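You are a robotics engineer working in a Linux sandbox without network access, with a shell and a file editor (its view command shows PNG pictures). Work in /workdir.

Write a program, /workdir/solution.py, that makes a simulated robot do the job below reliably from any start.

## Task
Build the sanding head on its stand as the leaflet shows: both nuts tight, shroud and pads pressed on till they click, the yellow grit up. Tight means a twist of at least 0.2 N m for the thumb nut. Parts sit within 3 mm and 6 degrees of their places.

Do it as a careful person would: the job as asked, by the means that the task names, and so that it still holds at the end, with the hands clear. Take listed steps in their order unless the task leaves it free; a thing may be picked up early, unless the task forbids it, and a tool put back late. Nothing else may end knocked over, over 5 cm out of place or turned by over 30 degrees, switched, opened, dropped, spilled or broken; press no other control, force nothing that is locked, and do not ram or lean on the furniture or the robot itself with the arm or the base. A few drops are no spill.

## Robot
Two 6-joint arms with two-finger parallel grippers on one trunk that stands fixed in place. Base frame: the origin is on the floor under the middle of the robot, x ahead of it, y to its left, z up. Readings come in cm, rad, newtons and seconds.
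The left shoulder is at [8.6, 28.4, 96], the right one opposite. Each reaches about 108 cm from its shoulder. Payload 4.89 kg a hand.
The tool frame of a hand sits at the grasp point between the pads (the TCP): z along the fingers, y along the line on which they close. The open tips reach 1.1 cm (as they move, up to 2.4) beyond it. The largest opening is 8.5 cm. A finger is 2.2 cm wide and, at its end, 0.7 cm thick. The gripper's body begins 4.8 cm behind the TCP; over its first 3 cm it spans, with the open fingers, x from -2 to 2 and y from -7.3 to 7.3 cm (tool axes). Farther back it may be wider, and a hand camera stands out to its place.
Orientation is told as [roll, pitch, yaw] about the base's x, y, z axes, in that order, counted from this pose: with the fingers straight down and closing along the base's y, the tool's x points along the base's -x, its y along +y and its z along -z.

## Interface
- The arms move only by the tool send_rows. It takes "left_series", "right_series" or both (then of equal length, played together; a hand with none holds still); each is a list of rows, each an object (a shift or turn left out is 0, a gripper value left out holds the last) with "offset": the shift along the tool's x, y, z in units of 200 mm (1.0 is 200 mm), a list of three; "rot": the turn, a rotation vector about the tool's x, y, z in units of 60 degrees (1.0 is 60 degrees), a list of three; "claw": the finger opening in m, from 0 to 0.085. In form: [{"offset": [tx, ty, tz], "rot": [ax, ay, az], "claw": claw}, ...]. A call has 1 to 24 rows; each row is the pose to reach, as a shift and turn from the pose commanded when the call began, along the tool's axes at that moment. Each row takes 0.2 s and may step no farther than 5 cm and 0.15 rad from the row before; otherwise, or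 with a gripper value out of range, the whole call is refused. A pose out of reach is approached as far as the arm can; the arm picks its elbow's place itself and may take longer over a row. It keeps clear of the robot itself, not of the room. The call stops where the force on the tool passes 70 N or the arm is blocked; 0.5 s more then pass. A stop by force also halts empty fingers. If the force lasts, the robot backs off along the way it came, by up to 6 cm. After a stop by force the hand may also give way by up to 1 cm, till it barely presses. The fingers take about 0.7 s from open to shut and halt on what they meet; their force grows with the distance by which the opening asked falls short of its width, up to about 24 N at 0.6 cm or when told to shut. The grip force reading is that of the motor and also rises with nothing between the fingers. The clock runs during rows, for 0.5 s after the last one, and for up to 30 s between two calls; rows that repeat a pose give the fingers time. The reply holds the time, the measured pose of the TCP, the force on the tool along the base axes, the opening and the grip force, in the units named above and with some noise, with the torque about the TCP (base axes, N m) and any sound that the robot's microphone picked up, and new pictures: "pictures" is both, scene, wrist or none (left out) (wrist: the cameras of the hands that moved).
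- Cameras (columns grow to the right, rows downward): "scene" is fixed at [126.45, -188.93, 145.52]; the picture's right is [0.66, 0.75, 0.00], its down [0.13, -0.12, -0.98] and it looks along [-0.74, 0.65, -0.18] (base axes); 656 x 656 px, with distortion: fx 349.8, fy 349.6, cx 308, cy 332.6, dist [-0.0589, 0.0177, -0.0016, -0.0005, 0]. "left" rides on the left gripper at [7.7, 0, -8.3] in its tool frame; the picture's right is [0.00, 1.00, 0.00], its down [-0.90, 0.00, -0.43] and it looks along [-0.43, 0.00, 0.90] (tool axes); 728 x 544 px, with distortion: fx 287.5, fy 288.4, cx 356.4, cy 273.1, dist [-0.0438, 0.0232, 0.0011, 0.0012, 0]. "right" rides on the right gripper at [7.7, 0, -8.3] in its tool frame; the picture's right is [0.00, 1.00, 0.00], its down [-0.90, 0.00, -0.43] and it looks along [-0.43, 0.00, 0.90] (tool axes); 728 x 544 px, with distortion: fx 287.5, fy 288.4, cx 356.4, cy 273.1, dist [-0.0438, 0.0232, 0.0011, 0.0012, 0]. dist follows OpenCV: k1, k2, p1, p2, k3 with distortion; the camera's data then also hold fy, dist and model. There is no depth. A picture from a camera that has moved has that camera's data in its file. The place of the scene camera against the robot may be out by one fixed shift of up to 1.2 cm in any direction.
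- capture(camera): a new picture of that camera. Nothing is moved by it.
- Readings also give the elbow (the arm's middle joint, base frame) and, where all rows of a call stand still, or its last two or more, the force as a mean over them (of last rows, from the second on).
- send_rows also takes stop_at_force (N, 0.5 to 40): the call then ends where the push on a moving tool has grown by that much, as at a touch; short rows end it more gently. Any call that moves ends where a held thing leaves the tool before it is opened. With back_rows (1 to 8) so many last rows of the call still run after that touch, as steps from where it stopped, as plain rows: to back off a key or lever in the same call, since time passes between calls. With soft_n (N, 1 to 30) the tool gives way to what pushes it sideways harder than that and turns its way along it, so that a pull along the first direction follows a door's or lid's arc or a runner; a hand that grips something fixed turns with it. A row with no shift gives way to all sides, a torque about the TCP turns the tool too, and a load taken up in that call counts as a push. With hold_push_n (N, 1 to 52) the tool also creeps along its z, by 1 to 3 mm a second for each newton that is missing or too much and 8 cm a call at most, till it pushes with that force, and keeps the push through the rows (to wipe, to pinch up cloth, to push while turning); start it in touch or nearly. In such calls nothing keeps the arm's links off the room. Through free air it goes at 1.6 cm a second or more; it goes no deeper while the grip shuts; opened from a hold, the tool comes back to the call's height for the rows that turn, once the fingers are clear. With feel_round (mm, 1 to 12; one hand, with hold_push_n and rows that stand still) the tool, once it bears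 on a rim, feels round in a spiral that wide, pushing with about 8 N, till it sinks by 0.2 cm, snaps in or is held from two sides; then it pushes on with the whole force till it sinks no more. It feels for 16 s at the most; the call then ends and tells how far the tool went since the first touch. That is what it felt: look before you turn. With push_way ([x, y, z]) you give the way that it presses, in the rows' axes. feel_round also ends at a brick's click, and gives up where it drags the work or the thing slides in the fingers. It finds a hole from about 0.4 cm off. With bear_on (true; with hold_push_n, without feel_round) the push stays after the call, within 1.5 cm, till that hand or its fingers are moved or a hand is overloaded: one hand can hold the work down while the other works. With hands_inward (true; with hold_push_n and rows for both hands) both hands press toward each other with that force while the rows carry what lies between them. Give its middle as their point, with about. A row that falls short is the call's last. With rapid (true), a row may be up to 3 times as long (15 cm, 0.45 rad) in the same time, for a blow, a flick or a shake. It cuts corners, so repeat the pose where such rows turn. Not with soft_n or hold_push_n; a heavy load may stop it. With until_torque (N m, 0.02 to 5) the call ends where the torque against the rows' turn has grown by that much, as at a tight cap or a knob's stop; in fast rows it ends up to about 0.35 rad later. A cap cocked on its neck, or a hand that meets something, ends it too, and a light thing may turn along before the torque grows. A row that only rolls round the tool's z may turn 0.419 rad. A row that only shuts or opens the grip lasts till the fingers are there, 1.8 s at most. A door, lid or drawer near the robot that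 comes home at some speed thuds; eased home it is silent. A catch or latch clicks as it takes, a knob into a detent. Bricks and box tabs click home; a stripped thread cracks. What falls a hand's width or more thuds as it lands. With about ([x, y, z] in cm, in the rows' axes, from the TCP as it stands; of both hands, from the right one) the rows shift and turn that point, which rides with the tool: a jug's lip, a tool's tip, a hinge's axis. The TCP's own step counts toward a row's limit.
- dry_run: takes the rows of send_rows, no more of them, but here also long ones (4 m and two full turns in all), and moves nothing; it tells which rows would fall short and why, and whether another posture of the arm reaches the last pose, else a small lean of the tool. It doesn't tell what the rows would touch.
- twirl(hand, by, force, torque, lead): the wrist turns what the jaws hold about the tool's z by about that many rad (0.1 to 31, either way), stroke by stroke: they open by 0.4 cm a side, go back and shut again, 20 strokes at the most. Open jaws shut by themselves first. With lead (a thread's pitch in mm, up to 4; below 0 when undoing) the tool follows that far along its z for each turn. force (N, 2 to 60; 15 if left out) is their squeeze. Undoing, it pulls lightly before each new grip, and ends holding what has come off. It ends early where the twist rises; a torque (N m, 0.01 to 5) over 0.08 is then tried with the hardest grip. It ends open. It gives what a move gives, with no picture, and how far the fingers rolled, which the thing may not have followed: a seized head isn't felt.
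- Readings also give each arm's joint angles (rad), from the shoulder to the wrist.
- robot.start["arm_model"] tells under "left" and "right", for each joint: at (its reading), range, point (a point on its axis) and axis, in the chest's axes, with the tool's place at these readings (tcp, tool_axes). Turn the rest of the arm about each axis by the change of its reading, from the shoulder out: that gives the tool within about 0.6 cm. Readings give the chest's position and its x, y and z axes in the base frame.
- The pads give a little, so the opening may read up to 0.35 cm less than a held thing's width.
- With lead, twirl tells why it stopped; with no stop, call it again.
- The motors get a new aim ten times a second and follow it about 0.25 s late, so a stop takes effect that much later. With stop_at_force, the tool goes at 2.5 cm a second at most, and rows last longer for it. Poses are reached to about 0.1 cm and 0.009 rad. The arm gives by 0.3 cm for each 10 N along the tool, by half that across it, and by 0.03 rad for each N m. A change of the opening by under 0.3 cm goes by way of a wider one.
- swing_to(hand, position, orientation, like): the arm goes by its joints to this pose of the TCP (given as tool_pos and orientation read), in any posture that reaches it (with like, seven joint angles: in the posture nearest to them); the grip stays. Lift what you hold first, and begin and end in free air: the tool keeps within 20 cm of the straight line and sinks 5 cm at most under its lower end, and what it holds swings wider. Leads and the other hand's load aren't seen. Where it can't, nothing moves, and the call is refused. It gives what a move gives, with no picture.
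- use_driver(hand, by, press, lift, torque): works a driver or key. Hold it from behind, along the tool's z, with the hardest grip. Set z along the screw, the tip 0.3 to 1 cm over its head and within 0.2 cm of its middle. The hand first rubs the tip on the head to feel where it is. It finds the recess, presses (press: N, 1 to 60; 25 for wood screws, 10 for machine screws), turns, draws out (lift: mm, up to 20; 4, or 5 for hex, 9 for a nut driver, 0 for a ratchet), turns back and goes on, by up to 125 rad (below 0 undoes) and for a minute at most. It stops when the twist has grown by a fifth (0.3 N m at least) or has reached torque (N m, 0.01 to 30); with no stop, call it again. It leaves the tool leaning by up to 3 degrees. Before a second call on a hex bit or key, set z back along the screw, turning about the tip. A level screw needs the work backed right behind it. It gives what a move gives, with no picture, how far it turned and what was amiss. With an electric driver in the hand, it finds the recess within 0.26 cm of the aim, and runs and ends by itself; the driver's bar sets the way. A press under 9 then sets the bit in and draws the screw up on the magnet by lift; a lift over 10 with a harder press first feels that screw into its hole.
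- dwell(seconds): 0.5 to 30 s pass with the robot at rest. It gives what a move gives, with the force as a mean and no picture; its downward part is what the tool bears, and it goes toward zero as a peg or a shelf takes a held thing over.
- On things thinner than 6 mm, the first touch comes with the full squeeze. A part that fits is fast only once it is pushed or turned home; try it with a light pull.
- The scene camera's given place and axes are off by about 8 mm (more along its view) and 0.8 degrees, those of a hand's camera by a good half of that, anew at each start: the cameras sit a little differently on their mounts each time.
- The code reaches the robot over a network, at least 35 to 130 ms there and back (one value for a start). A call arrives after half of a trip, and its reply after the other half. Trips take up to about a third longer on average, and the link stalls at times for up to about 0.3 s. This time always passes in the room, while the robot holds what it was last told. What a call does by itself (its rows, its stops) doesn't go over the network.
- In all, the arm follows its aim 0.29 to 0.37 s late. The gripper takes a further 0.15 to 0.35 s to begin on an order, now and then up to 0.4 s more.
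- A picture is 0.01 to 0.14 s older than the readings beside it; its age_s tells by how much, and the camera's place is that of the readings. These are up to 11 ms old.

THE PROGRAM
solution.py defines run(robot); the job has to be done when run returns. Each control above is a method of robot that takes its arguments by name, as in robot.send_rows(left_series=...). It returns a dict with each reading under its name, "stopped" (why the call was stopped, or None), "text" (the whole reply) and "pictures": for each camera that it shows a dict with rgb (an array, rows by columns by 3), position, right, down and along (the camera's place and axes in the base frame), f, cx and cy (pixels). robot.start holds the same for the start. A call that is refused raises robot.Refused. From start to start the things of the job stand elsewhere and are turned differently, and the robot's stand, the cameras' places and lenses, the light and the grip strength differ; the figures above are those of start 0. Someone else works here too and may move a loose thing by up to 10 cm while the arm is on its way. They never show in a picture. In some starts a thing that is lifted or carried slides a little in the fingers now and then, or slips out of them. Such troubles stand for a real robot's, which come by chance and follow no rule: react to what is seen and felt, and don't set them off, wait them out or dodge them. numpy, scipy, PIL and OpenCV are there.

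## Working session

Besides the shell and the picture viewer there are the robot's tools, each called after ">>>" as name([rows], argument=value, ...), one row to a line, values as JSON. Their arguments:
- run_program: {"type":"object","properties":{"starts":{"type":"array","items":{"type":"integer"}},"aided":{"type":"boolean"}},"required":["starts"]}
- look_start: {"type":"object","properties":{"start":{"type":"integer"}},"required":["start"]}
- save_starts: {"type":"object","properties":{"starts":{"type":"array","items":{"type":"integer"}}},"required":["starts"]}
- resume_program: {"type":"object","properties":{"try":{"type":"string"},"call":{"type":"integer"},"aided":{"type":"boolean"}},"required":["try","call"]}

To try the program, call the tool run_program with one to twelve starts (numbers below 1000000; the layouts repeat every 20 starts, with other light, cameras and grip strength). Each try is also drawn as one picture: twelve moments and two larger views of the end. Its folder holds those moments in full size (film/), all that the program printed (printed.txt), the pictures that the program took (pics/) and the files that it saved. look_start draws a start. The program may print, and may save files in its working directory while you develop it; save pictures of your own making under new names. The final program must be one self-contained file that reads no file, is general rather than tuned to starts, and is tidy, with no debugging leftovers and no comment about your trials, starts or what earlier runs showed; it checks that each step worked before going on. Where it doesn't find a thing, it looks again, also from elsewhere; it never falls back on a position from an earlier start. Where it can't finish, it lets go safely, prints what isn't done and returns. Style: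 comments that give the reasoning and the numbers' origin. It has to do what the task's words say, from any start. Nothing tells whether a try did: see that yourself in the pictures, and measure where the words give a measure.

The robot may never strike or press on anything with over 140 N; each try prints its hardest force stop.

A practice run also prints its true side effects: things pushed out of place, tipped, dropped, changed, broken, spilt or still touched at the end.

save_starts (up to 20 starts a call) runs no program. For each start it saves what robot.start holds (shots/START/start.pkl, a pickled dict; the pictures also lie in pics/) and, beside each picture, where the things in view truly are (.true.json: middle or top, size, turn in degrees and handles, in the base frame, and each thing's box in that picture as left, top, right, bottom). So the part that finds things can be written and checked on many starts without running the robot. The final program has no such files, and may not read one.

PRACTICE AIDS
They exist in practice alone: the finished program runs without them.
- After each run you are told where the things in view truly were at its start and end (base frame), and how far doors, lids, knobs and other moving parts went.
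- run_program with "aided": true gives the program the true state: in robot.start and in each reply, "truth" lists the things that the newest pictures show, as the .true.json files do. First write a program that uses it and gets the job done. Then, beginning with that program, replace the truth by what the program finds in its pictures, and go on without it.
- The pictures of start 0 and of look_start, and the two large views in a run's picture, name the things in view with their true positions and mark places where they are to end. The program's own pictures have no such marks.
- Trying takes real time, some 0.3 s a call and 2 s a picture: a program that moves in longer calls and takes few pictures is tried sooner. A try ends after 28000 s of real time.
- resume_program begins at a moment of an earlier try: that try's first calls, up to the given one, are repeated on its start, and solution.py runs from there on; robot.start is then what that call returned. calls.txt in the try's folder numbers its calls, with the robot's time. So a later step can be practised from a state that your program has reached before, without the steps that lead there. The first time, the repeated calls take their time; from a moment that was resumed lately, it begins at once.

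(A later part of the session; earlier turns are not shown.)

View /workdir/start0/pics/000_scene.png

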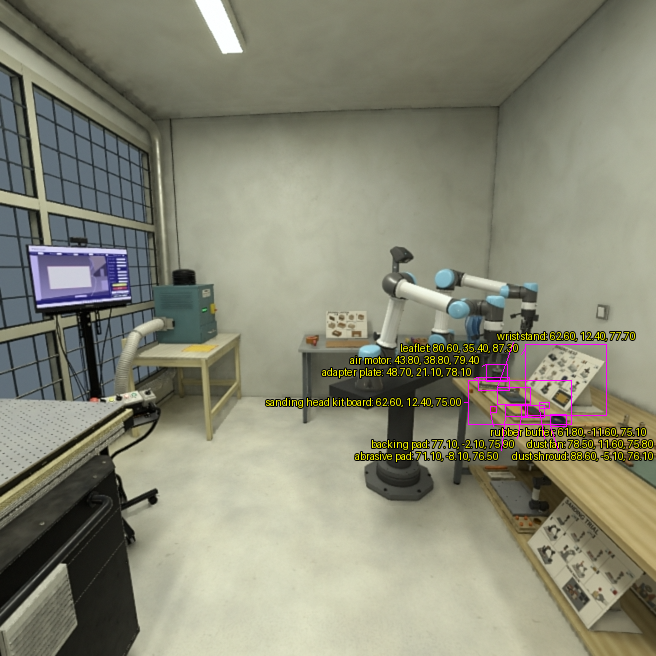

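```bash
cd /workdir && ls runs/013_start6 | head -20; ls runs/009_start6 | head -50; ls pics | head -80; sed -n 1,200p runs/013_start6/log.txt | cut -c1-210
```

```text
calls.txt
film
film.png
log.txt
pics
printed.txt
solution.py
v001.pkl
v002.pkl
v003.pkl
v004.pkl
v005.pkl
v006.pkl
v007.pkl
v008.pkl
v009.pkl
v010.pkl
v011.pkl
v012.pkl
v013.pkl
abr_above.pkl
abr_after.pkl
abr_grip.pkl
abr_held.pkl
abr_in.pkl
abr_p.pkl
abr_pre.pkl
back_above.pkl
back_after.pkl
back_grip.pkl
back_held.pkl
back_in.pkl
back_p.pkl
back_pre.pkl
calls.txt
done0.pkl
done1.pkl
fan_above.pkl
fan_after.pkl
fan_grip.pkl
fan_held.pkl
fan_in.pkl
fan_pre.pkl
film
film.png
pics
printed.txt
s.pkl
shroud_above.pkl
shroud_after.pkl
shroud_grip.pkl
shroud_held.pkl
shroud_in.pkl
shroud_p.pkl
shroud_pre.pkl
solution.py
all_left.png
all_right.png
col.png
fit_abr0.png
fit_abr1.png
fit_abr2.png
fit_back0.png
fit_back1.png
fit_back2.png
fit_buf0.png
fit_buf1.png
fit_buf2.png
fit_fan0.png
fit_fan1.png
fit_fan2.png
fit_motor0.png
fit_motor1.png
fit_motor2.png
fit_nut0.png
fit_nut1.png
fit_nut2.png
fit_plate0.png
fit_plate1.png
fit_plate2.png
fit_shroud0.png
fit_shroud1.png
fit_shroud2.png
fit_stand0.png
fit_stand1.png
fit_stand2.png
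g.png
g0.png
g10.png
leafA.png
leafB.png
m1.png
m2.png
m3.png
  47.2   38   stock 16 missing []
  47.2   39 stand ERR [ 0.03 -0.01 -0.16] tilt 0.0/0 yaw -44.9/-45.0 [array([-0.63,  0.01,  0.18, -0.  ,  0.01,  0.  ]), array([ 0.11, -0.12,  0.28,  0.01, -0.  , -0.01])]
  47.2   39    abrasive pad 0.79 [20.52 -8.53  1.41] 0
  47.2   39    dust shroud 0.60 [25.66 11.19  1.36] 0
  47.2   39    rubber buffer 0.71 [ 22.73 -14.65  -0.01] 0
  47.2   39    rubber buffer 0.86 [ -5.21 -18.84   0.01] 1
  47.2   39    thumb nut 0.77 [-0.6  11.2   0.85] 0
  47.2   39    thumb nut 0.73 [-8.12 12.31  0.85] 0
  47.2   39    air motor 0.64 [-26.91   1.08   5.5 ] 1
  47.2   39    adapter plate 0.69 [-15.01  -0.01   2.94] 0
  47.2   39    backing pad 0.77 [20.54 -0.02  0.79] 0
  47.2   39    dust fan 0.71 [15.82  9.29  0.78] 0
  47.2   39 take
  47.2   39   grip adapter plate straight ('left', 'lean 0 yaw -135')
  80.2   40   confirm adapter plate True 0.81 [15] ERR [-0.01 -0.04 -0.16] tilt 0.0/0 yaw 45.1/45.0
  80.2   40   grip adapter plate straight ('left', 'lean 0 yaw -135')
  82.2   40   confirm adapter plate True 0.86 [15, 16] ERR [ 0.   -0.03 -0.16] tilt 0.0/0 yaw 45.1/45.0
  82.2   40   grip adapter plate straight ('left', 'lean 0 yaw -135')
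  91.8   40   hold 17 adapter plate False q 0.74 mid [-0.09 -0.06 -0.52] axis [-0.08  0.13] free [ 0.   -0.01 -0.07] [-0.01  0.12] ERR [ 0.02 -0.09 -0.15] tilt 0.1/0 yaw 45.2/45.0
  91.8   40 lift
  94.1   40 line_up
  98.2   41   hold 18 adapter plate True q 0.64 mid [-0.11 -0.05 -0.53] axis [ 0.29 -0.06] free [-0.   -0.   -0.05] [0.03 0.12] ERR [ 0.03 -0.1  -0.19] tilt 0.4/0 yaw -44.6/-45.0
  98.2   41   head True [18] stand [ 0.02 -0.07 -0.16]
  98.2   41 insert
 107.2   41   inserted adapter plate left intool [ 0.03  0.04 -0.04] instand [-0.03  0.04  0.04]
 112.1   41   head True [19, 20] stand [ 0.01 -0.06 -0.16]
 112.1   41   inspected adapter plate [0.01 0.02 0.  ] ERR [ 0.02 -0.04 -0.16] tilt 0.0/0 yaw -44.9/-45.0
 112.1   41 >> done: fit the adapter plate
 112.1   41 take
 112.1   41   grip rubber buffer straight ('left', 'lean 0 yaw -135')
 117.0   42   confirm rubber buffer True 0.77 [21] ERR [-0.06 -0.08 -0.11] tilt 0.0/0 yaw -25.9/62.0
 117.0   42   grip rubber buffer straight ('left', 'lean 0 yaw -135')
 119.0   42   confirm rubber buffer True 0.76 [21, 22] ERR [-0.04 -0.06 -0.11] tilt 0.0/0 yaw -53.1/62.0
 119.0   42   grip rubber buffer straight ('left', 'lean 0 yaw -135')
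 127.4   43   hold 23 rubber buffer False q 0.81 mid [-0.12 -0.06  1.9 ] axis [ 0.43 -0.21] free [ 0.06 -0.01 -0.07] [ 0.86 -0.15] ERR [ 0.11  0.07 -0.2 ] tilt 0.3/1 yaw -53.1/62.0
 127.4   43 lift
 129.7   43 line_up
 132.3   43   hold 24 rubber buffer True q 0.81 mid [-0.12 -0.07  1.9 ] axis [ 0.19 -0.14] free [ 0.04 -0.01 -0.05] [ 0.5  -0.09] ERR [ 0.02  0.09 -0.11] tilt 0.2/0 yaw -44.8/70.0
 132.3   43   head True [24] stand [ 0.03 -0.01 -0.16] | plate [-0.01  0.04 -0.16]
 132.3   43 insert
 138.7   43      l 10 [True, 2.5] err [-0.04  0.08  0.38] z 87.82 F [-0.3  0.2  1.5] T [0. 0. 0.] gap 2.2 STOP 9 (left hand): force 
 142.9   43      l 11 [True, 2.5] err [-0.01 -0.05  0.39] z 87.83 F [0.6 0.  0.9] T [ 0.02  0.03 -0.02] gap 2.2 STOP 8 (left hand): force 
 156.9   43   inserted rubber buffer left intool [-0.06 -0.14 -0.02] instand [0.13 0.08 0.02]
 161.8   43   head True [25, 26] stand [ 0.   -0.03 -0.16] | plate [-0.01 -0.02 -0.16]
 161.8   44   inspected rubber buffer [ 0.06 -0.06  0.  ] ERR [-0.01 -0.04 -0.11] tilt 0.0/0 yaw -45.1/70.0
 161.8   44 >> done: fit the rubber buffer
 161.8   44 take
 161.8   44   grip rubber buffer straight ('left', 'lean 1 yaw -180')
 166.0   44   confirm rubber buffer True 0.79 [27] ERR [-0.05 -0.02 -0.11] tilt 0.0/0 yaw -168.3/28.0
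 166.0   44   grip rubber buffer straight ('left', 'lean 0 yaw 165')
 168.2   45   confirm rubber buffer True 0.77 [27, 28] ERR [-0.02 -0.05 -0.11] tilt 0.0/0 yaw -174.8/28.0
 168.2   45   grip rubber buffer straight ('left', 'lean 0 yaw 165')
 176.1   45   hold 29 rubber buffer False q 0.74 mid [-0.18 -0.06  1.95] axis [0.18 0.24] free [ 0.02 -0.   -0.03] [0.3  0.32] ERR [ 0.1  -0.04 -0.12] tilt 0.2/0 yaw -174.8/26.0
 176.1   45 lift
 178.6   45 line_up
 181.0   45   hold 30 rubber buffer True q 0.77 mid [-0.18 -0.06  1.95] axis [0.31 0.36] free [ 0.03 -0.   -0.04] [0.52 0.43] ERR [ 0.08  0.01 -0.2 ] tilt 0.1/0 yaw -151.1/49.0
 181.0   45   head True [30] stand [ 0.06 -0.02 -0.16] | plate [ 0.07 -0.03 -0.16]
 181.0   45 insert
 187.7   45      l 11 [True, 2.5] err [-0.02 -0.02  0.33] z 87.82 F [0.5 0.3 0.6] T [0.05 0.01 0.02] gap 2.12 STOP 11 (left hand): force 
 201.3   45   inserted rubber buffer left intool [-0.05 -0.07  0.04] instand [ 0.09 -0.   -0.04]
 206.6   46   head True [31, 32] stand [ 0.03 -0.01 -0.16] | plate [ 0.02 -0.11 -0.15]
 206.6   46   inspected rubber buffer [ 0.01 -0.04  0.  ] ERR [-0.05 -0.04 -0.1 ] tilt 0.0/0 yaw -150.6/49.0
 206.6   46 >> done: fit the rubber buffer
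 206.6   46 take
 206.6   46   grip air motor straight ('left', 'lean 1 yaw -129')
 209.6   47   confirm air motor False 0.64 [33] ERR [-0.75  7.25 -0.  ] tilt 0.6/0 yaw 51.3/49.0
 209.6   47 >> trouble: the air motor isn't where it was
 209.6   47 recover
 209.6   47 take_stock
 213.8   50   stock 2 missing []
 213.8   50 take
 213.8   50   grip air motor straight ('left', 'lean 0 yaw -131')
 219.8   51   confirm air motor True 0.77 [36] ERR [ 0.03 -0.04 -0.11] tilt 0.0/0 yaw 49.2/49.0
 219.8   51   grip air motor straight ('left', 'lean 0 yaw -131')
 222.0   52   confirm air motor True 0.75 [36, 37] ERR [ 0.02 -0.04 -0.11] tilt 0.0/0 yaw 49.2/49.0
 222.0   52   grip air motor straight ('left', 'lean 0 yaw -131')
 232.1   52   hold 38 air motor False q 0.58 mid [ 0.09 -0.07  1.13] axis [0.51 0.09] free [ 0.03 -0.01 -0.12] [1.16 0.02] ERR [-0.1  -0.1  -0.12] tilt 0.7/0 yaw 49.4/49.0
 232.1   52 lift
 234.4   52 line_up
 238.9   53   hold 39 air motor True q 0.57 mid [ 0.12 -0.06  1.02] axis [ 0.99 -0.14] free [ 0. -0. -0.] [ 0.98 -0.19] ERR [-0.12 -0.01 -0.02] tilt 0.8/0 yaw -45.1/-45.0
 238.9   53   head True [39] stand [-0.03 -0.06 -0.16] | plate [-0.02 -0.14 -0.15]
 238.9   53 insert
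 251.9   53      l 17 [True, 2.5] err [-0.09  0.    0.18] z 87.24 F [-0.2  0.9 -1.9] T [-0.07 -0.12  0.02] gap 5.8 STOP 17 (left hand): force 
 251.9   53   inserted air motor left intool [ 0.07 -0.06 -0.13] instand [-0.06 -0.06  0.13]
 257.1   53   head True [40, 41] stand [-0.04 -0.03 -0.16] | plate [-0.04 -0.05 -0.15]
 257.1   53   inspected air motor [-0.03 -0.04  0.  ] ERR [-0.07 -0.1  -0.1 ] tilt 0.0/0 yaw -45.5/-46.0
 257.1   53 >> done: fit the air motor
 257.1   53 take
 257.1   54   grip thumb nut straight ('left', 'lean 0 yaw 180')
 261.5   55   confirm thumb nut True 0.75 [42] ERR [ 0.01 -0.06 -0.11] tilt 0.0/0 yaw 99.4/-144.0
 261.5   56   grip thumb nut straight ('left', 'lean 0 yaw -165')
 264.7   56   confirm thumb nut True 0.75 [42, 43] ERR [ 0.04 -0.06 -0.11] tilt 0.0/0 yaw 85.9/-144.0
 264.7   57   grip thumb nut straight ('left', 'lean 0 yaw -165')
 273.5   57   hold 44 thumb nut False q 0.72 mid [-0.08 -0.08  2.24] axis [-0.18  0.03] free [-0.04  0.01  0.06] [0.24 0.06] ERR [ 0.02 -0.03 -0.08] tilt 0.2/0 yaw 85.8/-144.0
 273.5   57 lift
 275.8   57 line_up
 280.5   58   hold 45 thumb nut True q 0.73 mid [-0.07 -0.08  2.24] axis [-0.13  0.04] free [-0.02  0.    0.03] [0.11 0.06] ERR [-0.   -0.01 -0.09] tilt 0.2/0 yaw 164.5/-66.0
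 280.5   58   head True [45] stand [-0.04  0.   -0.16] | plate [-0.01  0.02 -0.15] | motor [-0.08 -0.02 -0.1 ]
 280.5   58 insert
 287.8   58      l 11 [True, 2.5] err [-0.02 -0.    0.1 ] z 87.58 F [ 1.8 -0.2  0.1] T [ 0.01 -0.01  0.  ] gap 2.6 STOP 11 (left hand): force 
 293.9   58      l 5 [True, 2.5] err [0.01 0.01 0.11] z 87.09 F [0.6 0.5 0.1] T [0.02 0.06 0.  ] gap 2.6 STOP 5 (left hand): force 
 293.9   58   inserted thumb nut left intool [-0.   -0.1  -0.76] instand [0.07 0.08 0.76]
 299.7   58   head True [46, 47] stand [-0.02 -0.01 -0.16] | plate [-0.08 -0.05 -0.15] | motor [-0.07 -0.06 -0.1 ]
 299.7   59   inspected thumb nut [0.01 0.   0.7 ] ERR [-0.02 -0.09 -0.1 ] tilt 0.0/0 yaw 164.5/-65.0
 299.7   59 >> done: fit the thumb nut
 299.7   59 tighten
 299.7   59   grip thumb nut straight ('left', 'lean 0 yaw -165')
 315.1   59      l 9 [True, 0.25] err [-0.05  0.05  0.02] z 86.97 F [-1.2  2.   0.2] T [ 0.01 -0.02 -0.01] gap 2.62  
 320.9   59      l 9 [True, 0.25] err [-0.03  0.03 -0.01] z 86.84 F [-1.6  2.1  0.4] T [ 0.02 -0.03  0.03] gap 2.47  
 326.6   59      l 9 [True, 0.25] err [ 0.02 -0.06  0.01] z 86.87 F [ 0.  -1.3  0.5] T [-0.01  0.03  0.02] gap 2.62  
 332.5   59      l 9 [True, 0.25] err [-0.07  0.07  0.  ] z 86.83 F [-0.9  4.4  0.3] T [0.03 0.02 0.01] gap 2.48  
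 338.2   59      l 9 [True, 0.25] err [ 0.03 -0.02  0.  ] z 86.78 F [ 0.7 -0.7  0.2] T [0.04 0.01 0.05] gap 2.61  
 343.9   59      l 9 [True, 0.25] err [0.   0.06 0.01] z 86.78 F [ 0.3  1.8 -0.8] T [ 0.02  0.02 -0.01] gap 2.49  
 349.8   59      l 9 [True, 0.25] err [0.05 0.04 0.02] z 86.76 F [ 0.  -1.3  0.9] T [0.01 0.02 0.06] gap 2.58  
 355.8   59      l 9 [True, 0.25] err [-0.06  0.04  0.02] z 86.70 F [ 0.7  0.7 -0.6] T [-0.01  0.01  0.06] gap 2.43  
 361.6   59      l 9 [True, 0.25] err [0.01 0.06 0.01] z 86.69 F [0.1 0.2 0. ] T [-0.01  0.01  0.03] gap 2.6  
 367.3   59      l 9 [True, 0.25] err [0.01 0.07 0.02] z 86.65 F [-1.2  2.5  0.3] T [ 0.03 -0.01  0.06] gap 2.48  
 373.2   59      l 9 [True, 0.25] err [0.02 0.01 0.04] z 86.73 F [-0.8  0.9  2.2] T [-0.02 -0.01  0.03] gap 2.59  
 379.4   59      l 9 [True, 0.25] err [-0.1   0.02 -0.15] z 86.53 F [-0.8  0.9  2.9] T [0.01 0.03 0.03] gap 2.46  
 385.1   59      l 9 [True, 0.25] err [-0.15 -0.1  -0.2 ] z 86.53 F [-0.4  0.3  2.5] T [0.04 0.01 0.02] gap 2.62  
 391.3   59      l 9 [True, 0.25] err [ 0.31 -0.31 -0.01] z 86.74 F [12.4 -7.8  9.2] T [-0.06 -0.16  0.04] gap 2.47  
 396.7   59      l 9 [True, 0.25] err [0.23 0.21 0.24] z 86.94 F [1.8 3.3 0.6] T [ 0.08 -0.09 -0.04] gap 2.21 STOP 4 (left hand): torque 
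 397.9   59      l 2 [True] err [-0.04 -0.02  0.07] z 87.01 F [1.4 4.1 1.4] T [0.06 0.   0.  ] gap 2.2  
 399.0   59      l 2 [True] err [-0.02 -0.03  0.08] z 87.02 F [-0.6  2.9 -0.3] T [0.08 0.02 0.02] gap 2.2  
 400.2   59      l 2 [True] err [ 0.   -0.06  0.09] z 87.03 F [1.  1.4 2. ] T [ 0.07  0.02 -0.04] gap 2.2  
 401.4   59      l 2 [True] err [ 0.   -0.05  0.11] z 87.05 F [2.6 0.2 2.8] T [-0.02  0.04  0.05] gap 2.2  
 402.6   59      l 2 [True] err [-0.02 -0.07  0.13] z 87.07 F [2.9 1.  3. ] T [0.03 0.   0.06] gap 2.19  
 403.9   59      l 2 [True] err [ 0.   -0.1   0.13] z 87.07 F [2.3 1.5 3.7] T [0.03 0.05 0.06] gap 2.19  
 410.2   59      l 9 [True, 0.25] err [-0.12  0.17 -0.03] z 86.52 F [-1.6  5.8  4.3] T [0.24 0.09 0.01] gap 2.5  
 416.3   59      l 9 [True, 0.25] err [-0.19 -0.1  -0.1 ] z 86.52 F [ 1.2 -0.4  0.3] T [-0.23 -0.14 -0.04] gap 2.61 STOP 7 (left hand): torque 
 417.4   59      l 2 [True] err [ 0.01 -0.01  0.  ] z 86.52 F [ 0.3  0.  -0.4] T [-0.21 -0.1   0.03] gap 2.61  
 418.6   59      l 2 [True] err [ 0.   -0.01  0.  ] z 86.52 F [-0.6  0.3 -0.4] T [-0.16 -0.06  0.05] gap 2.61  
 419.8   59      l 2 [True] err [ 0.   -0.01  0.  ] z 86.52 F [ 0.4  0.  -0.6] T [-0.22 -0.08  0.07] gap 2.61  
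 420.9   59      l 2 [True] err [ 0.   -0.01  0.02] z 86.54 F [-0.4  1.3 -1.5] T [-0.21 -0.13  0.04] gap 2.61  
 422.1   59      l 2 [True] err [-0.01  0.    0.02] z 86.54 F [-1.   1.4 -0.4] T [-0.07 -0.03  0.04] gap 2.61  
 423.3   59      l 2 [True] err [-0.01  0.    0.02] z 86.54 F [0.4 0.3 0.6] T [-0.04  0.03  0.04] gap 2.61  
 429.3   59      l 9 [True, 0.25] err [-0.02 -0.09 -0.02] z 86.49 F [ 1.3 -2.6  2.6] T [0.05 0.01 0.01] gap 2.56  
 435.1   59      l 9 [True, 0.25] err [ 0.16 -0.22  0.21] z 86.85 F [0.  0.8 1.1] T [ 0.04  0.03 -0.02] gap 0.0 STOP 6 (left hand): the held thing left the tool 
 438.0   59 >> trouble: the fingers have missed the nut
 438.0   59 recover
 438.0   59 take_stock
 442.0   59   stock 2 missing []
 442.0   59 tighten
 442.0   60   grip thumb nut straight ('left', 'lean 0 yaw 180')
 450.2   60      l 4 [4] err [-0.    0.01  0.6 ] z 88.05 F [-1.5 -1.1  1.7] T [-0.03  0.04  0.01] gap 3.99 STOP 4 (left hand): force 
 451.8   60 >> trouble: a finger met something by the thumb nut
 451.8   60 recover
 451.8   60 take_stock
 456.0   60   stock 2 missing []
 456.0   60 tighten
 456.0   60   grip thumb nut straight ('left', 'lean 0 yaw 180')
 463.3   60      l 4 [4] err [ 0.07 -0.14  0.47] z 87.92 F [-0.1  0.7  1.3] T [-0.08  0.01 -0.01] gap 3.99 STOP 4 (left hand): force 
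 464.9   60 >> trouble: a finger met something by the thumb nut
 464.9   60 recover
 464.9   60 take_stock
 469.0   60   stock 2 missing []
 469.0   60 tighten
 469.0   61   grip thumb nut straight ('left', 'lean 0 yaw 180')
 476.3   61      l 4 [4] err [-0.01 -0.09  0.53] z 87.98 F [-0.6  1.6  0.9] T [-0.02  0.03 -0.01] gap 3.99 STOP 4 (left hand): force 
 477.8   61 >> trouble: a finger met something by the thumb nut
 477.8   61 recover
 477.8   61 take_stock
 482.0   61   stock 2 missing []
 482.0   61 tighten
 482.0   61   grip thumb nut straight ('left', 'lean 0 yaw 180')
 489.2   61      l 4 [4] err [0.07 0.01 0.57] z 88.02 F [ 0.  -0.3  1.7] T [-0.01  0.02  0.02] gap 3.99 STOP 4 (left hand): force 
 490.8   61 >> trouble: a finger met something by the thumb nut
 490.8   61 recover
 490.8   61 take_stock
 494.9   61   stock 2 missing []
 494.9   61 tighten
 494.9   61   grip thumb nut straight ('left', 'lean 0 yaw 180')
 502.1   62      l 4 [4] err [ 0.05 -0.03  0.61] z 88.06 F [ 0.2 -0.3  1.4] T [-0.03  0.   -0.04] gap 3.99 STOP 4 (left hand): force 
 503.6   62 >> trouble: a finger met something by the thumb nut
 503.6   62 >> Giving up: it has failed six times. Not done: tighten the thumb nut, fit the thumb nut, tighten the thumb nut, fit the dust fan, fit the dust shroud, press the dust shroud, fit the backing pad, p
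```

```bash
cd /workdir && for s in 12 0; do grep -n -A200 ' tighten$' runs/013_start$s/log.txt | grep -v 'l 9 .*gap [0-9.]*  $' | cut -c1-170 | head -70; echo; done
```

```text
112: 298.9   58 tighten
113- 298.9   59   grip thumb nut straight ('left', 'lean 0 yaw -165')
130- 403.2   59 >> trouble: the fingers have missed the nut
131- 403.2   59 recover
132- 403.2   59 take_stock
133- 407.1   59   stock 2 missing []
134: 407.1   59 tighten
135- 407.1   59   grip thumb nut straight ('left', 'lean 0 yaw 135')
137- 424.0   59 >> trouble: the fingers have missed the nut
138- 424.0   59 recover
139- 424.0   59 take_stock
140- 427.8   60   stock 2 missing []
141: 427.8   60 tighten
142- 427.8   60   grip thumb nut straight ('left', 'lean 0 yaw 120')
144- 445.0   60 >> trouble: the fingers have missed the nut
145- 445.0   60 recover
146- 445.0   60 take_stock
147- 448.8   60   stock 2 missing []
148: 448.8   60 tighten
149- 448.8   60   grip thumb nut straight ('left', 'lean 0 yaw 120')
151- 466.7   60 >> trouble: the fingers have missed the nut
152- 466.7   60 recover
153- 466.7   60 take_stock
154- 470.5   61   stock 2 missing []
155: 470.5   61 tighten
156- 470.5   61   grip thumb nut straight ('left', 'lean 0 yaw 120')
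158- 488.8   61 >> trouble: the fingers have missed the nut
159- 488.8   61 recover
160- 488.8   61 take_stock
161- 492.6   61   stock 2 missing []
162: 492.6   61 tighten
163- 492.6   61   grip thumb nut straight ('left', 'lean 0 yaw 120')
165- 510.6   61 >> trouble: the fingers have missed the nut
166- 510.6   61 >> Giving up: it has failed six times. Not done: tighten the thumb nut, fit the thumb nut, tighten the thumb nut, fit the dust fan, fit the dust shroud, p

153: 496.1   63 tighten
154- 496.1   64   grip thumb nut straight ('left', 'lean 0 yaw -165')
168- 590.1   64      l 9 [True, 0.25] err [ 0.42 -0.3   0.16] z 86.87 F [2.3 1.1 1. ] T [0.11 0.   0.02] gap 2.23 STOP 6 (left hand): torque 
169- 591.2   64      l 2 [True] err [-0.02  0.    0.04] z 86.91 F [ 4.  -0.7 -0.1] T [ 0.02 -0.06  0.06] gap 2.23  
170- 592.4   64      l 2 [True] err [0.   0.08 0.14] z 87.01 F [ 2.1 -0.7  0.6] T [ 0.   -0.07  0.07] gap 2.19  
171- 593.5   64      l 2 [True] err [-0.01  0.07  0.16] z 87.03 F [ 4.4 -0.4  1.7] T [0.03 0.   0.06] gap 2.19  
172- 594.7   64      l 2 [True] err [0.   0.04 0.17] z 87.04 F [ 4.5 -0.6  2.2] T [ 0.01 -0.05  0.05] gap 2.19  
173- 595.8   64      l 2 [True] err [0.   0.05 0.19] z 87.06 F [5.1 0.4 1.2] T [ 0.04 -0.03  0.05] gap 2.19  
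174- 596.9   64      l 2 [True] err [0.01 0.03 0.19] z 87.06 F [ 4.  -1.1  4.2] T [0.06 0.01 0.07] gap 2.19  
177- 614.9   64      l 9 [True, 0.25] err [ 0.45 -0.31  0.21] z 86.87 F [4.5 3.2 0.9] T [ 0.18 -0.03 -0.03] gap 2.26 STOP 7 (left hand): torque 
178- 616.1   64      l 2 [True] err [ 0.   -0.03  0.  ] z 86.87 F [5.7 0.9 1.6] T [ 0.13 -0.07  0.06] gap 2.26  
179- 617.2   64      l 2 [True] err [ 0.   -0.04  0.03] z 86.90 F [5.4 0.6 1.3] T [ 0.16 -0.1   0.04] gap 2.26  
180- 618.4   64      l 2 [True] err [ 0.   -0.05  0.05] z 86.92 F [3.8 0.  1.9] T [ 0.05 -0.02  0.1 ] gap 2.26  
181- 619.5   64      l 2 [True] err [ 0.   -0.07  0.03] z 86.90 F [4.7 0.6 2.8] T [ 0.17 -0.01  0.05] gap 2.26  
182- 620.7   64      l 2 [True] err [ 0.01 -0.08  0.05] z 86.92 F [ 4.  -0.5  1.9] T [ 0.12 -0.03  0.09] gap 2.26  
183- 621.8   64      l 2 [True] err [ 0.02 -0.1   0.06] z 86.93 F [ 3.9 -0.6  1.3] T [ 0.06 -0.05  0.08] gap 2.24  
185- 636.1   64      l 9 [True, 0.25] err [ 0.52 -0.26  0.19] z 86.84 F [2.3 1.7 0.7] T [ 0.15 -0.02  0.01] gap 2.29 STOP 6 (left hand): torque 
186- 637.2   64      l 2 [True] err [ 0.01 -0.01  0.  ] z 86.84 F [ 3.3  1.  -0.2] T [ 0.12 -0.02  0.02] gap 2.26  
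187- 638.4   64      l 2 [True] err [ 0.03 -0.03 -0.01] z 86.83 F [2.6 1.7 1.6] T [0.13 0.04 0.04] gap 2.26  
188- 639.5   64      l 2 [True] err [ 0.04 -0.01  0.03] z 86.87 F [ 4.5  0.5 -0.1] T [ 0.   -0.06  0.08] gap 2.26  
189- 640.7   64      l 2 [True] err [ 0.04 -0.01  0.05] z 86.89 F [ 5.  -1.3  2.3] T [ 0.06 -0.02  0.04] gap 2.26  
190- 641.8   64      l 2 [True] err [ 0.07 -0.05  0.06] z 86.90 F [ 5.  -1.6  0.3] T [-0.01 -0.08  0.09] gap 2.26  
191- 643.0   64      l 2 [True] err [ 0.06 -0.06  0.08] z 86.92 F [ 4.4 -0.8  1.2] T [ 0.01 -0.07  0.06] gap 2.26  
192- 648.9   64      l 9 [True, 0.25] err [ 0.49 -0.29  0.35] z 86.97 F [ 2.9  1.5 -0.9] T [ 0.1  -0.02  0.01] gap 2.24 STOP 6 (left hand): torque 
193- 650.1   64      l 2 [True] err [0.03 0.   0.01] z 86.98 F [3.2 1.2 0.4] T [ 0.08 -0.01  0.05] gap 2.24  
194- 651.2   64      l 2 [True] err [ 0.03 -0.03  0.01] z 86.98 F [2.8 0.5 0.9] T [ 0.12 -0.01  0.06] gap 2.24  
195- 652.3   64      l 2 [True] err [ 0.12 -0.02  0.  ] z 86.97 F [1.5 0.  0.1] T [0.03 0.   0.07] gap 2.24  
196- 653.5   64      l 2 [True] err [ 0.1  -0.03  0.03] z 87.00 F [4.6 0.3 0.9] T [ 0.08 -0.03  0.03] gap 2.24  
197- 654.6   64      l 2 [True] err [0.14 0.   0.05] z 87.02 F [ 3.7 -1.6  2.6] T [-0.01 -0.02  0.05] gap 2.21  
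198- 655.8   64      l 2 [True] err [0.12 0.01 0.05] z 87.02 F [ 4.6 -1.1  0.5] T [ 0.03 -0.08  0.  ] gap 2.21  
199- 661.8   64      l 9 [True, 0.25] err [ 0.48 -0.38  0.34] z 86.96 F [ 1.4 -1.   0.6] T [ 0.   -0.08  0.02] gap 0.02 STOP 6 (left hand): torque 
200- 664.9   64 >> trouble: the fingers have missed the nut
201- 664.9   64 recover
202- 664.9   64 take_stock
203- 668.9   64   stock 2 missing []
204: 668.9   64 tighten
205- 668.9   64   grip thumb nut straight ('left', 'lean 0 yaw -165')
212- 719.1   65      l 9 [True, 0.25] err [-0.12  0.02  0.03] z 86.73 F [0.4 0.1 0.1] T [-0.03 -0.04 -0.04] gap 2.48 STOP 4 (left hand): torque 
213- 720.3   65      l 2 [True] err [-0.03 -0.04  0.  ] z 86.73 F [-0.9 -0.8 -0.8] T [-0.01  0.04  0.21] gap 2.48  
214- 721.4   65      l 2 [True] err [-0.04 -0.05  0.  ] z 86.73 F [0.4 0.1 0.2] T [-0.01  0.04  0.17] gap 2.48  
215- 722.5   65      l 2 [True] err [-0.03 -0.05  0.  ] z 86.73 F [-0.6 -0.1 -0.3] T [ 0.   -0.01  0.26] gap 2.48  
216- 724.5   65      l 2 [True] err [-0.03 -0.05  0.01] z 86.74 F [-0.5 -0.9  0.1] T [0.   0.01 0.21] gap 2.54  
217- 725.7   65      l 2 [True] err [-0.02 -0.05  0.01] z 86.74 F [-0.1 -0.3 -0.6] T [-0.02  0.05  0.32] gap 2.54  
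218- 731.6   65   head True [55, 56] stand [-0.08  0.01 -0.17] | plate [ 0.03  0.12 -0.17] | motor [-0.04  0.1  -0.12]
219- 731.6   65 >> trouble: the thumb nut stands 0.08 cm high and 0.31 cm aside
220- 731.6   65 recover
221- 731.6   65 take_stock
222- 736.2   65   stock 2 missing []
223: 736.2   65 tighten
224- 736.2   66   grip thumb nut straight ('left', 'lean 0 yaw -165')
225- 749.0   66      l 9 [True, 0.25] err [-0.05 -0.11  0.09] z 87.03 F [ 0.6 -1.3 -1.7] T [ 0.   -0.05  0.03] gap 2.53 STOP 4 (left hand): torque 
226- 750.1   66      l 2 [True] err [ 0.    0.   -0.01] z 87.02 F [-0.7 -0.1  2.5] T [-0.01  0.    0.25] gap 2.53  
227- 751.3   66      l 2 [True] err [ 0.01  0.01 -0.01] z 87.02 F [-1.5 -2.5 -0.6] T [-0.01  0.08  0.26] gap 2.53  
228- 752.4   66      l 2 [True] err [ 0.04  0.02 -0.01] z 87.02 F [-1.3 -2.   1.2] T [-0.06 -0.01  0.21] gap 2.53  
229- 753.6   66      l 2 [True] err [ 0.04  0.02 -0.01] z 87.02 F [ 0.4  0.2 -0.1] T [-0.04  0.    0.2 ] gap 2.53  
230- 754.7   66      l 2 [True] err [ 0.04  0.02 -0.01] z 87.02 F [ 0.6 -0.2  0.1] T [ 0.01 -0.01  0.22] gap 2.56  
231- 756.0   66      l 2 [True] err [ 0.05  0.01 -0.01] z 87.02 F [-0.3  0.2 -0.1] T [ 0.02 -0.01  0.2 ] gap 2.56  
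232- 757.1   66      l 2 [True] err [ 0.08  0.01 -0.01] z 87.02 F [-0.9  2.1  0.8] T [0.   0.06 0.22] gap 2.56  
233- 758.3   66      l 2 [True] err [0.07 0.   0.  ] z 87.03 F [ 1.1 -1.2 -0.4] T [-0.02 -0.03  0.2 ] gap 2.56  
234- 759.9   66      l 2 [True] err [0.08 0.01 0.  ] z 87.03 F [ 0.8 -3.8  0.5] T [-0.04  0.02  0.21] gap 2.56  
235- 761.1   66      l 2 [True] err [0.08 0.03 0.01] z 87.04 F [ 1.7 -2.4  0.2] T [-0.04 -0.04  0.17] gap 2.56  
236- 762.2   66      l 2 [True] err [0.05 0.   0.01] z 87.04 F [ 3.3 -1.1  0. ] T [-0.08 -0.11  0.14] gap 2.61  
237- 763.4   66      l 2 [True] err [0.03 0.   0.01] z 87.04 F [ 3.5 -0.2  0.6] T [ 0.01 -0.07  0.13] gap 2.61  
238- 764.5   66      l 2 [True] err [ 0.04 -0.02  0.  ] z 87.03 F [ 1.7 -1.1  0.5] T [-0.05 -0.05  0.22] gap 2.61  
239- 765.7   66      l 2 [True] err [ 0.04 -0.02 -0.01] z 87.02 F [ 1.1 -0.3 -0.1] T [ 0.   -0.01  0.16] gap 2.61  
240- 766.8   66      l 2 [True] err [ 0.04 -0.02 -0.01] z 87.02 F [ 0.6 -1.1 -0.1] T [0.01 0.   0.22] gap 2.61  
241- 768.0   66      l 2 [True] err [ 0.01 -0.02  0.  ] z 87.03 F [ 1.9 -1.9  0.8] T [-0.05 -0.07  0.21] gap 2.61  
242- 769.3   66      l 2 [True] err [ 0.01 -0.02 -0.01] z 87.02 F [-0.3  0.3  0.2] T [0.02 0.   0.18] gap 2.61  
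243- 770.5   66      l 2 [True] err [0.01 0.01 0.  ] z 87.03 F [ 1.3 -3.6 -0.1] T [-0.11 -0.05  0.1 ] gap 2.61  
244- 775.2   66      l 9 [True, 0.25] err [ 0.05 -0.02  0.04] z 86.90 F [ 0.4 -0.5 -0.1] T [ 0.03  0.03 -0.01] gap 2.48 STOP 4 (left hand): torque 
```

```bash
cd /workdir && cat dev/t_cal2.py; cut -c1-260 runs/009_start6/printed.txt | grep -v '^   err' | head -90
```

```text
exec(open('/workdir/dev/lib.py').read())
def survey_set(d):
    cams={}; V=[]
    for f in sorted(glob.glob(d+'/v*.pkl'))[:16]:
        r=load(f)
        if len(r['state'])>2: break
        pic=r['pic']; pic['rgb']=cv2.imdecode(pic['rgb'],1)
        if r['hand'] not in cams:
            c=cams[r['hand']]=Camera.__new__(Camera); c.mount,c.correction,c.wood_hues=r['mount'],np.zeros(6),[]
        V.append(View(cams[r['hand']],pic,r['gap']))
    v,B,h,tr=replay(d.split('/')[-1],len(V)+1)
    return cams,V,B
if __name__=='__main__':
  for d in ['/workdir/runs/'+x for x in ('012_start6','012_start12','013_start0','013_start2')]:
    cams,V,B=survey_set(d); cl=list(cams.values()); up=(3,3,3,1e-4,1e-4,.5); out=[]
    far=[v for v in V if np.linalg.norm(v.at[:3,3]-B.stand.middle)>33]
    for bevel in (.15,.1,.05,.2,.3):
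        STAND.bevel=bevel
        for c in cl: c.correction=np.zeros(6)
        s,=adjust([B.stand],far,up,COARSE,cameras=cl)
        s,=adjust([s],V,up,(14,12,10,8,6,5,4,3,3,2,2,2),cameras=cl); z0=s.at[2,3]-75.2; c0=cams['left'].correction.copy(); a=agreement(s,V)
        parts=[p for p in B.loose]
        f=adjust([s,*parts],V,[up]+[(1,1,1,.02,.02,.1)]*len(parts),(4,3,2,2),[B.leaflet],cameras=cl)
        print(d[-8:],bevel,'z %.3f -> %.3f'%(z0,f[0].at[2,3]-75.2),'agree %.3f'%a,c0,cams['left'].correction)
start t=367.3 [63.61, 4.12, 87.04] [0.001, -0.002, -0.784] F [0.3, 0.5, 0.1] T [-0.04, -0.03, 0.0] gap 2.49 35.7 {'stopped': 'stopped in row 4 (left hand): FORCE'}
push t=368.9 [63.61, 4.12, 87.04] [0.001, -0.002, -0.784] F [0.0, 0.2, 2.6] T [-0.02, -0.04, 0.0] gap 2.49 35.9 {}
fast t=379.0 [63.61, 4.07, 86.84] [0.0, 0.002, -1.571] F [-0.4, -0.4, -0.5] T [0.03, -0.02, 0.04] gap 2.49 35.9 {}
   TRUE thumb nut [54.5, 13.3, 84.4] -127.0 0 [83.6, 85.2] {}
   TRUE thumb nut [63.6, 4.1, 84.9] -18.0 0 [84.1, 85.7] {}
fast t=387.1 [63.62, 4.06, 86.83] [0.0, 0.002, -1.571] F [-0.1, -0.2, 2.9] T [-0.03, 0.0, 0.07] gap 2.49 35.7 {}
fast t=394.9 [63.65, 4.11, 86.73] [-0.002, 0.005, -1.571] F [-1.8, 0.2, 0.9] T [0.04, -0.24, 0.06] gap 2.49 35.7 {}
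fast t=402.9 [63.63, 4.11, 86.7] [0.0, 0.004, -1.572] F [-0.1, -0.2, -0.6] T [0.04, 0.01, 0.0] gap 2.49 36.0 {}
   TRUE thumb nut [54.5, 13.3, 84.4] -127.0 0 [83.6, 85.2] {}
   TRUE thumb nut [63.6, 4.1, 84.7] 162.0 0 [83.9, 85.5] {}
fast t=411.1 [63.66, 4.06, 86.65] [-0.002, 0.004, -1.571] F [-0.1, 0.0, -0.1] T [0.01, -0.2, 0.01] gap 2.49 36.0 {}
fast t=419.1 [63.6, 4.05, 86.54] [0.0, 0.002, -1.571] F [0.1, -0.1, -0.1] T [-0.02, 0.0, 0.01] gap 2.49 35.7 {}
fast t=426.7 [63.61, 4.09, 86.53] [0.0, 0.005, -1.571] F [-0.3, 1.0, 0.2] T [-0.02, -0.01, 0.0] gap 2.49 35.4 {}
   TRUE thumb nut [54.5, 13.4, 84.4] -127.0 0 [83.6, 85.2] {}
   TRUE thumb nut [63.6, 4.1, 84.5] -17.0 0 [83.7, 85.3] {}
fast t=434.9 [63.64, 4.02, 86.45] [0.0, 0.005, -1.571] F [-2.0, -0.6, 0.1] T [-0.03, 0.02, 0.02] gap 2.49 35.9 {}
  reg t=438.4 [63.63, 4.05, 86.47] [0.0, 0.005, -0.003] F [0.1, 0.0, 0.2] T [-0.03, 0.0, -0.02] gap 2.6 35.5 {}
slow t=440.7 [63.68, 4.12, 86.43] [0.0, 0.005, -1.573] F [-0.2, 0.1, 2.1] T [-0.02, -0.03, 0.03] gap 2.6 36.2 {}
   TRUE thumb nut [54.5, 13.3, 84.5] -126.0 0 [83.7, 85.3] {}
   TRUE thumb nut [63.7, 4.1, 84.4] 73.0 0 [83.6, 85.2] {}
  reg t=444.4 [63.66, 4.14, 86.38] [0.0, 0.005, 0.0] F [0.5, 0.5, 0.4] T [0.0, 0.01, 0.02] gap 2.47 35.4 {}
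slow t=446.8 [63.66, 4.1, 86.35] [-0.002, 0.007, -1.573] F [-1.1, 2.2, -0.2] T [0.06, -0.21, -0.01] gap 2.47 35.8 {}
   TRUE thumb nut [54.5, 13.4, 84.5] -127.0 0 [83.7, 85.3] {}
   TRUE thumb nut [63.7, 4.1, 84.4] -18.0 0 [83.5, 85.2] {}
  reg t=450.4 [63.68, 4.06, 86.37] [0.003, 0.0, -0.005] F [-1.8, 2.2, 0.2] T [-0.02, 0.0, 0.0] gap 2.61 36.0 {}
slow t=452.8 [63.67, 4.07, 86.34] [0.0, 0.002, -1.571] F [-0.6, -0.3, -0.6] T [0.04, -0.22, 0.0] gap 2.61 35.7 {}
   TRUE thumb nut [54.5, 13.4, 84.5] -126.0 0 [83.6, 85.3] {}
   TRUE thumb nut [63.7, 4.1, 84.3] -109.0 0 [83.5, 85.1] {}
  reg t=456.5 [63.65, 4.1, 86.36] [0.002, 0.0, -0.002] F [-0.2, 0.6, 0.7] T [0.03, 0.02, 0.02] gap 2.48 35.5 {}
slow t=458.9 [63.64, 4.09, 86.33] [0.0, 0.002, -1.571] F [0.1, 0.8, 0.1] T [-0.01, -0.04, 0.03] gap 2.48 35.6 {}
   TRUE thumb nut [54.5, 13.4, 84.4] -127.0 0 [83.6, 85.2] {}
   TRUE thumb nut [63.6, 4.1, 84.3] 161.0 0 [83.5, 85.1] {}
  reg t=462.4 [63.63, 4.06, 86.34] [0.003, 0.002, -0.002] F [0.8, 0.4, 0.2] T [0.02, 0.0, 0.02] gap 2.59 35.9 {}
slow t=464.7 [63.63, 4.07, 86.31] [0.0, 0.0, -1.572] F [-0.3, -0.9, -0.3] T [0.03, -0.22, 0.05] gap 2.59 35.8 {}
   TRUE thumb nut [54.5, 13.4, 84.5] -127.0 0 [83.6, 85.3] {}
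   TRUE thumb nut [63.6, 4.1, 84.3] 71.0 0 [83.5, 85.1] {}
  reg t=468.1 [63.63, 4.07, 86.32] [0.003, 0.0, -0.003] F [0.7, 1.0, 1.0] T [-0.01, 0.01, 0.02] gap 2.47 36.4 {}
slow t=470.5 [63.65, 4.1, 86.28] [-0.002, 0.003, -1.571] F [-0.3, 0.3, -0.8] T [0.08, -0.23, -0.01] gap 2.47 36.0 {}
   TRUE thumb nut [54.5, 13.4, 84.5] -127.0 0 [83.6, 85.3] {}
   TRUE thumb nut [63.6, 4.1, 84.2] -19.0 0 [83.4, 85.0] {}
  reg t=474.2 [63.65, 4.1, 86.29] [0.0, 0.003, -0.002] F [-0.3, 1.0, -0.5] T [0.03, 0.0, 0.0] gap 2.59 35.5 {}
slow t=476.6 [63.64, 4.09, 86.26] [0.0, 0.003, -1.571] F [0.0, 0.0, 0.0] T [-0.02, 0.03, 0.03] gap 2.59 35.4 {}
   TRUE thumb nut [54.5, 13.4, 84.4] -127.0 0 [83.6, 85.2] {}
   TRUE thumb nut [63.6, 4.1, 84.2] -109.0 0 [83.4, 85.0] {}
  reg t=480.2 [63.69, 4.1, 86.28] [0.002, 0.003, -0.002] F [1.2, -1.1, -0.5] T [-0.03, 0.01, -0.02] gap 2.48 35.7 {}
slow t=482.4 [63.64, 4.09, 86.25] [0.0, 0.001, -1.168] F [1.3, 1.7, 0.4] T [0.01, -0.05, -0.32] gap 2.48 35.9 {'stopped': 'stopped in row 8 (left hand): the torque grew by the amount asked; the commanded pose is now the measured one'}
   TRUE thumb nut [54.4, 13.3, 84.4] -126.0 0 [83.6, 85.2] {}
   TRUE thumb nut [63.6, 4.2, 84.2] -176.0 0 [83.4, 85.0] {}
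dwell t=483.6 [63.64, 4.08, 86.25] [0.002, 0.002, -1.154] F [2.0, 1.1, -0.1] T [0.03, 0.01, -0.18] gap 2.48 35.8 {}
   TRUE wrist stand [59.0, 8.7, 77.7] -45.0 0 [75.2, 80.2] {}
   TRUE air motor [59.1, 8.6, 86.2] -45.0 0 [80.8, 91.6] {}
  reg t=489.8 [63.6, 4.15, 86.3] [0.003, 0.002, 0.002] F [-0.4, -0.6, 0.1] T [-0.04, -0.01, 0.06] gap 2.53 35.7 {}
slow t=490.8 [63.61, 4.16, 86.29] [0.002, 0.002, -0.072] F [0.7, 1.6, -0.6] T [0.02, -0.02, -0.08] gap 2.58 35.3 {'stopped': 'stopped in row 3 (left hand): the torque grew by the amount asked; the commanded pose is now the measured one'}
   TRUE thumb nut [54.4, 13.3, 84.4] -126.0 0 [83.6, 85.2] {}
   TRUE thumb nut [63.6, 4.2, 84.2] -176.0 0 [83.4, 85.0] {}
dwell t=492.0 [63.6, 4.15, 86.29] [0.004, 0.002, -0.054] F [2.0, 3.3, -0.2] T [-0.01, 0.0, -0.06] gap 2.58 35.9 {}
   TRUE wrist stand [59.0, 8.7, 77.7] -45.0 0 [75.2, 80.2] {}
   TRUE air motor [59.0, 8.7, 86.2] -45.0 0 [80.8, 91.6] {}
nut0 t=509.3 [54.31, 13.26, 86.77] [0.004, 0.002, -0.789] F [0.1, 1.2, -0.4] T [0.02, -0.02, -0.02] gap 2.57 35.6 {}
fast t=519.4 [54.32, 13.23, 86.71] [0.005, 0.0, -1.571] F [0.1, 0.4, 0.4] T [-0.01, -0.03, 0.08] gap 2.57 36.1 {}
   TRUE thumb nut [54.3, 13.2, 84.4] 10.0 0 [83.6, 85.2] {}
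  reg t=522.9 [54.37, 13.21, 86.71] [0.007, 0.0, -0.004] F [0.4, 0.4, 0.7] T [0.06, -0.03, 0.01] gap 2.57 36.3 {}
slow t=525.3 [54.32, 13.22, 86.68] [0.004, 0.0, -1.573] F [-0.7, -0.3, -0.3] T [-0.03, 0.01, 0.01] gap 2.57 35.6 {}
   TRUE thumb nut [54.3, 13.3, 84.3] -80.0 0 [83.5, 85.1] {}
  reg t=528.7 [54.3, 13.3, 86.67] [0.005, 0.0, -0.003] F [0.2, -1.2, -0.1] T [0.01, 0.01, 0.02] gap 2.57 35.7 {}
slow t=531.1 [54.33, 13.26, 86.64] [0.004, 0.007, -1.578] F [-0.8, 2.1, 0.2] T [0.02, 0.05, 0.02] gap 2.57 35.9 {}
   TRUE thumb nut [54.3, 13.2, 84.3] -170.0 0 [83.5, 85.1] {}
  reg t=534.6 [54.33, 13.23, 86.63] [0.006, 0.001, -0.007] F [0.4, -0.7, 0.0] T [0.01, 0.0, 0.06] gap 2.57 35.5 {}
slow t=537.0 [54.32, 13.25, 86.59] [0.006, 0.002, -1.574] F [0.0, -0.1, 0.3] T [0.01, 0.02, 0.01] gap 2.57 35.7 {}
   TRUE thumb nut [54.3, 13.2, 84.3] 100.0 0 [83.5, 85.1] {}
  reg t=540.5 [54.31, 13.25, 86.6] [-0.002, -0.001, -0.004] F [-0.4, -0.6, 0.8] T [0.04, 0.0, 0.03] gap 2.57 36.0 {}
slow t=542.9 [54.33, 13.27, 86.57] [0.0, 0.002, -1.574] F [-0.3, 0.9, -0.1] T [-0.02, -0.02, 0.0] gap 2.57 36.1 {}
   TRUE thumb nut [54.3, 13.2, 84.2] 11.0 0 [83.4, 85.0] {}
  reg t=546.4 [54.32, 13.26, 86.57] [0.002, 0.0, -0.006] F [0.1, 0.3, -0.5] T [0.04, 0.0, 0.03] gap 2.57 36.3 {}
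slow t=548.8 [54.33, 13.27, 86.54] [0.002, 0.0, -1.576] F [-0.3, 0.4, -0.8] T [-0.03, 0.0, 0.05] gap 2.57 36.0 {}
   TRUE thumb nut [54.3, 13.3, 84.2] -79.0 0 [83.4, 85.0] {}
  reg t=552.6 [54.32, 13.27, 86.55] [0.002, 0.0, -0.003] F [-0.5, -1.6, 0.4] T [0.02, 0.04, -0.02] gap 2.57 36.1 {}
slow t=555.0 [54.37, 13.21, 86.53] [0.003, 0.0, -1.567] F [1.2, 1.0, -0.2] T [-0.01, -0.02, 0.2] gap 2.48 36.2 {}
   TRUE thumb nut [54.4, 13.3, 84.2] -162.0 0 [83.4, 85.0] {}
  reg t=558.9 [54.44, 13.25, 86.54] [0.005, 0.0, -0.003] F [-0.9, 1.7, -1.0] T [-0.01, -0.01, 0.0] gap 2.6 35.6 {}
slow t=560.5 [54.39, 13.33, 86.5] [0.005, 0.0, -0.49] F [-0.7, -1.1, 0.6] T [-0.01, 0.01, -0.17] gap 2.48 36.1 {'stopped': 'stopped in row 4 (left hand): the torque grew by the amount asked; the commanded pose is now the measured one'}
   TRUE thumb nut [54.5, 13.3, 84.2] -171.0 0 [83.4, 85.0] {}
dwell t=561.7 [54.4, 13.34, 86.5] [0.005, 0.0, -0.485] F [-0.1, -0.5, -0.4] T [-0.01, 0.06, -0.16] gap 2.48 35.8 {}
   TRUE wrist stand [59.0, 8.7, 77.7] -45.0 0 [75.2, 80.2] {}
   TRUE air motor [59.1, 8.6, 86.2] -45.0 0 [80.8, 91.6] {}
  reg t=568.4 [54.39, 13.31, 86.49] [0.003, 0.0, 0.012] F [0.4, -0.4, 0.5] T [0.01, 0.02, 0.01] gap 2.56 35.8 {}
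slow t=569.4 [54.39, 13.31, 86.48] [0.004, 0.0, -0.063] F [0.1, -1.5, 0.2] T [-0.05, 0.03, -0.12] gap 2.6 35.7 {'stopped': 'stopped in row 3 (left hand): the torque grew by the amount asked; the commanded pose is now the measured one'}
   TRUE thumb nut [54.5, 13.3, 84.2] -171.0 0 [83.4, 85.0] {}
dwell t=570.6 [54.4, 13.32, 86.48] [0.003, 0.0, -0.054] F [-1.0, -2.1, 0.6] T [-0.07, 0.01, -0.07] gap 2.56 36.2 {}
   TRUE wrist stand [59.0, 8.7, 77.7] -45.0 0 [75.2, 80.2] {}
```

```bash
cd /workdir && tail -45 runs/013_start2/log.txt | cut -c1-200
```

```text
 950.6   60 lift
 952.9   60 line_up
 955.9   60      r 15 [] err [ 0.26 -0.97 14.12] z 103.09 F [ 0.4  0.5 -0.1] T [-0.01 -0.02 -0.01] gap 0.0 STOP 11 (right hand): the held thing left the tool thud
 955.9   60 >> trouble: the right hand didn't arrive: stopped in row 11 (right hand): the held thing left the tool; the commanded pose is now the measured one
 955.9   60 recover
 955.9   60 take_stock
 961.6   62   stock 2 missing []
 961.6   62 take
 961.6   62   grip thumb nut straight None
 961.6   62 take
 961.6   62   grip thumb nut pitched None
 961.6   62 >> trouble: no hand can get at the thumb nut
 961.6   62 recover
 961.6   62 take_stock
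 968.6   62   stock 2 missing []
 968.6   62 take
 968.6   62   grip thumb nut straight None
 968.6   62 take
 968.6   62   grip thumb nut pitched None
 968.6   62 >> trouble: no hand can get at the thumb nut
 968.6   62 recover
 968.6   62 take_stock
 972.9   63   stock 2 missing []
 972.9   63 take
 972.9   63   grip thumb nut straight None
 972.9   63 take
 972.9   63   grip thumb nut pitched None
 972.9   63 >> trouble: no hand can get at the thumb nut
 972.9   63 recover
 972.9   63 take_stock
 977.0   63   stock 2 missing []
 977.0   63 take
 977.0   63   grip thumb nut straight None
 977.0   63 take
 977.0   64   grip thumb nut pitched None
 977.0   64 >> trouble: no hand can get at the thumb nut
 977.0   64 recover
 977.0   64 take_stock
 981.0   64   stock 2 missing []
 981.0   64 take
 981.0   64   grip thumb nut straight None
 981.0   64 take
 981.0   64   grip thumb nut pitched None
 981.0   64 >> trouble: no hand can get at the thumb nut
 981.0   64 >> Giving up: it has failed six times. Not done: fit the thumb nut, tighten the thumb nut, fit the dust fan, fit the dust shroud, press the dust shroud, fit the backing pad, press the back
```

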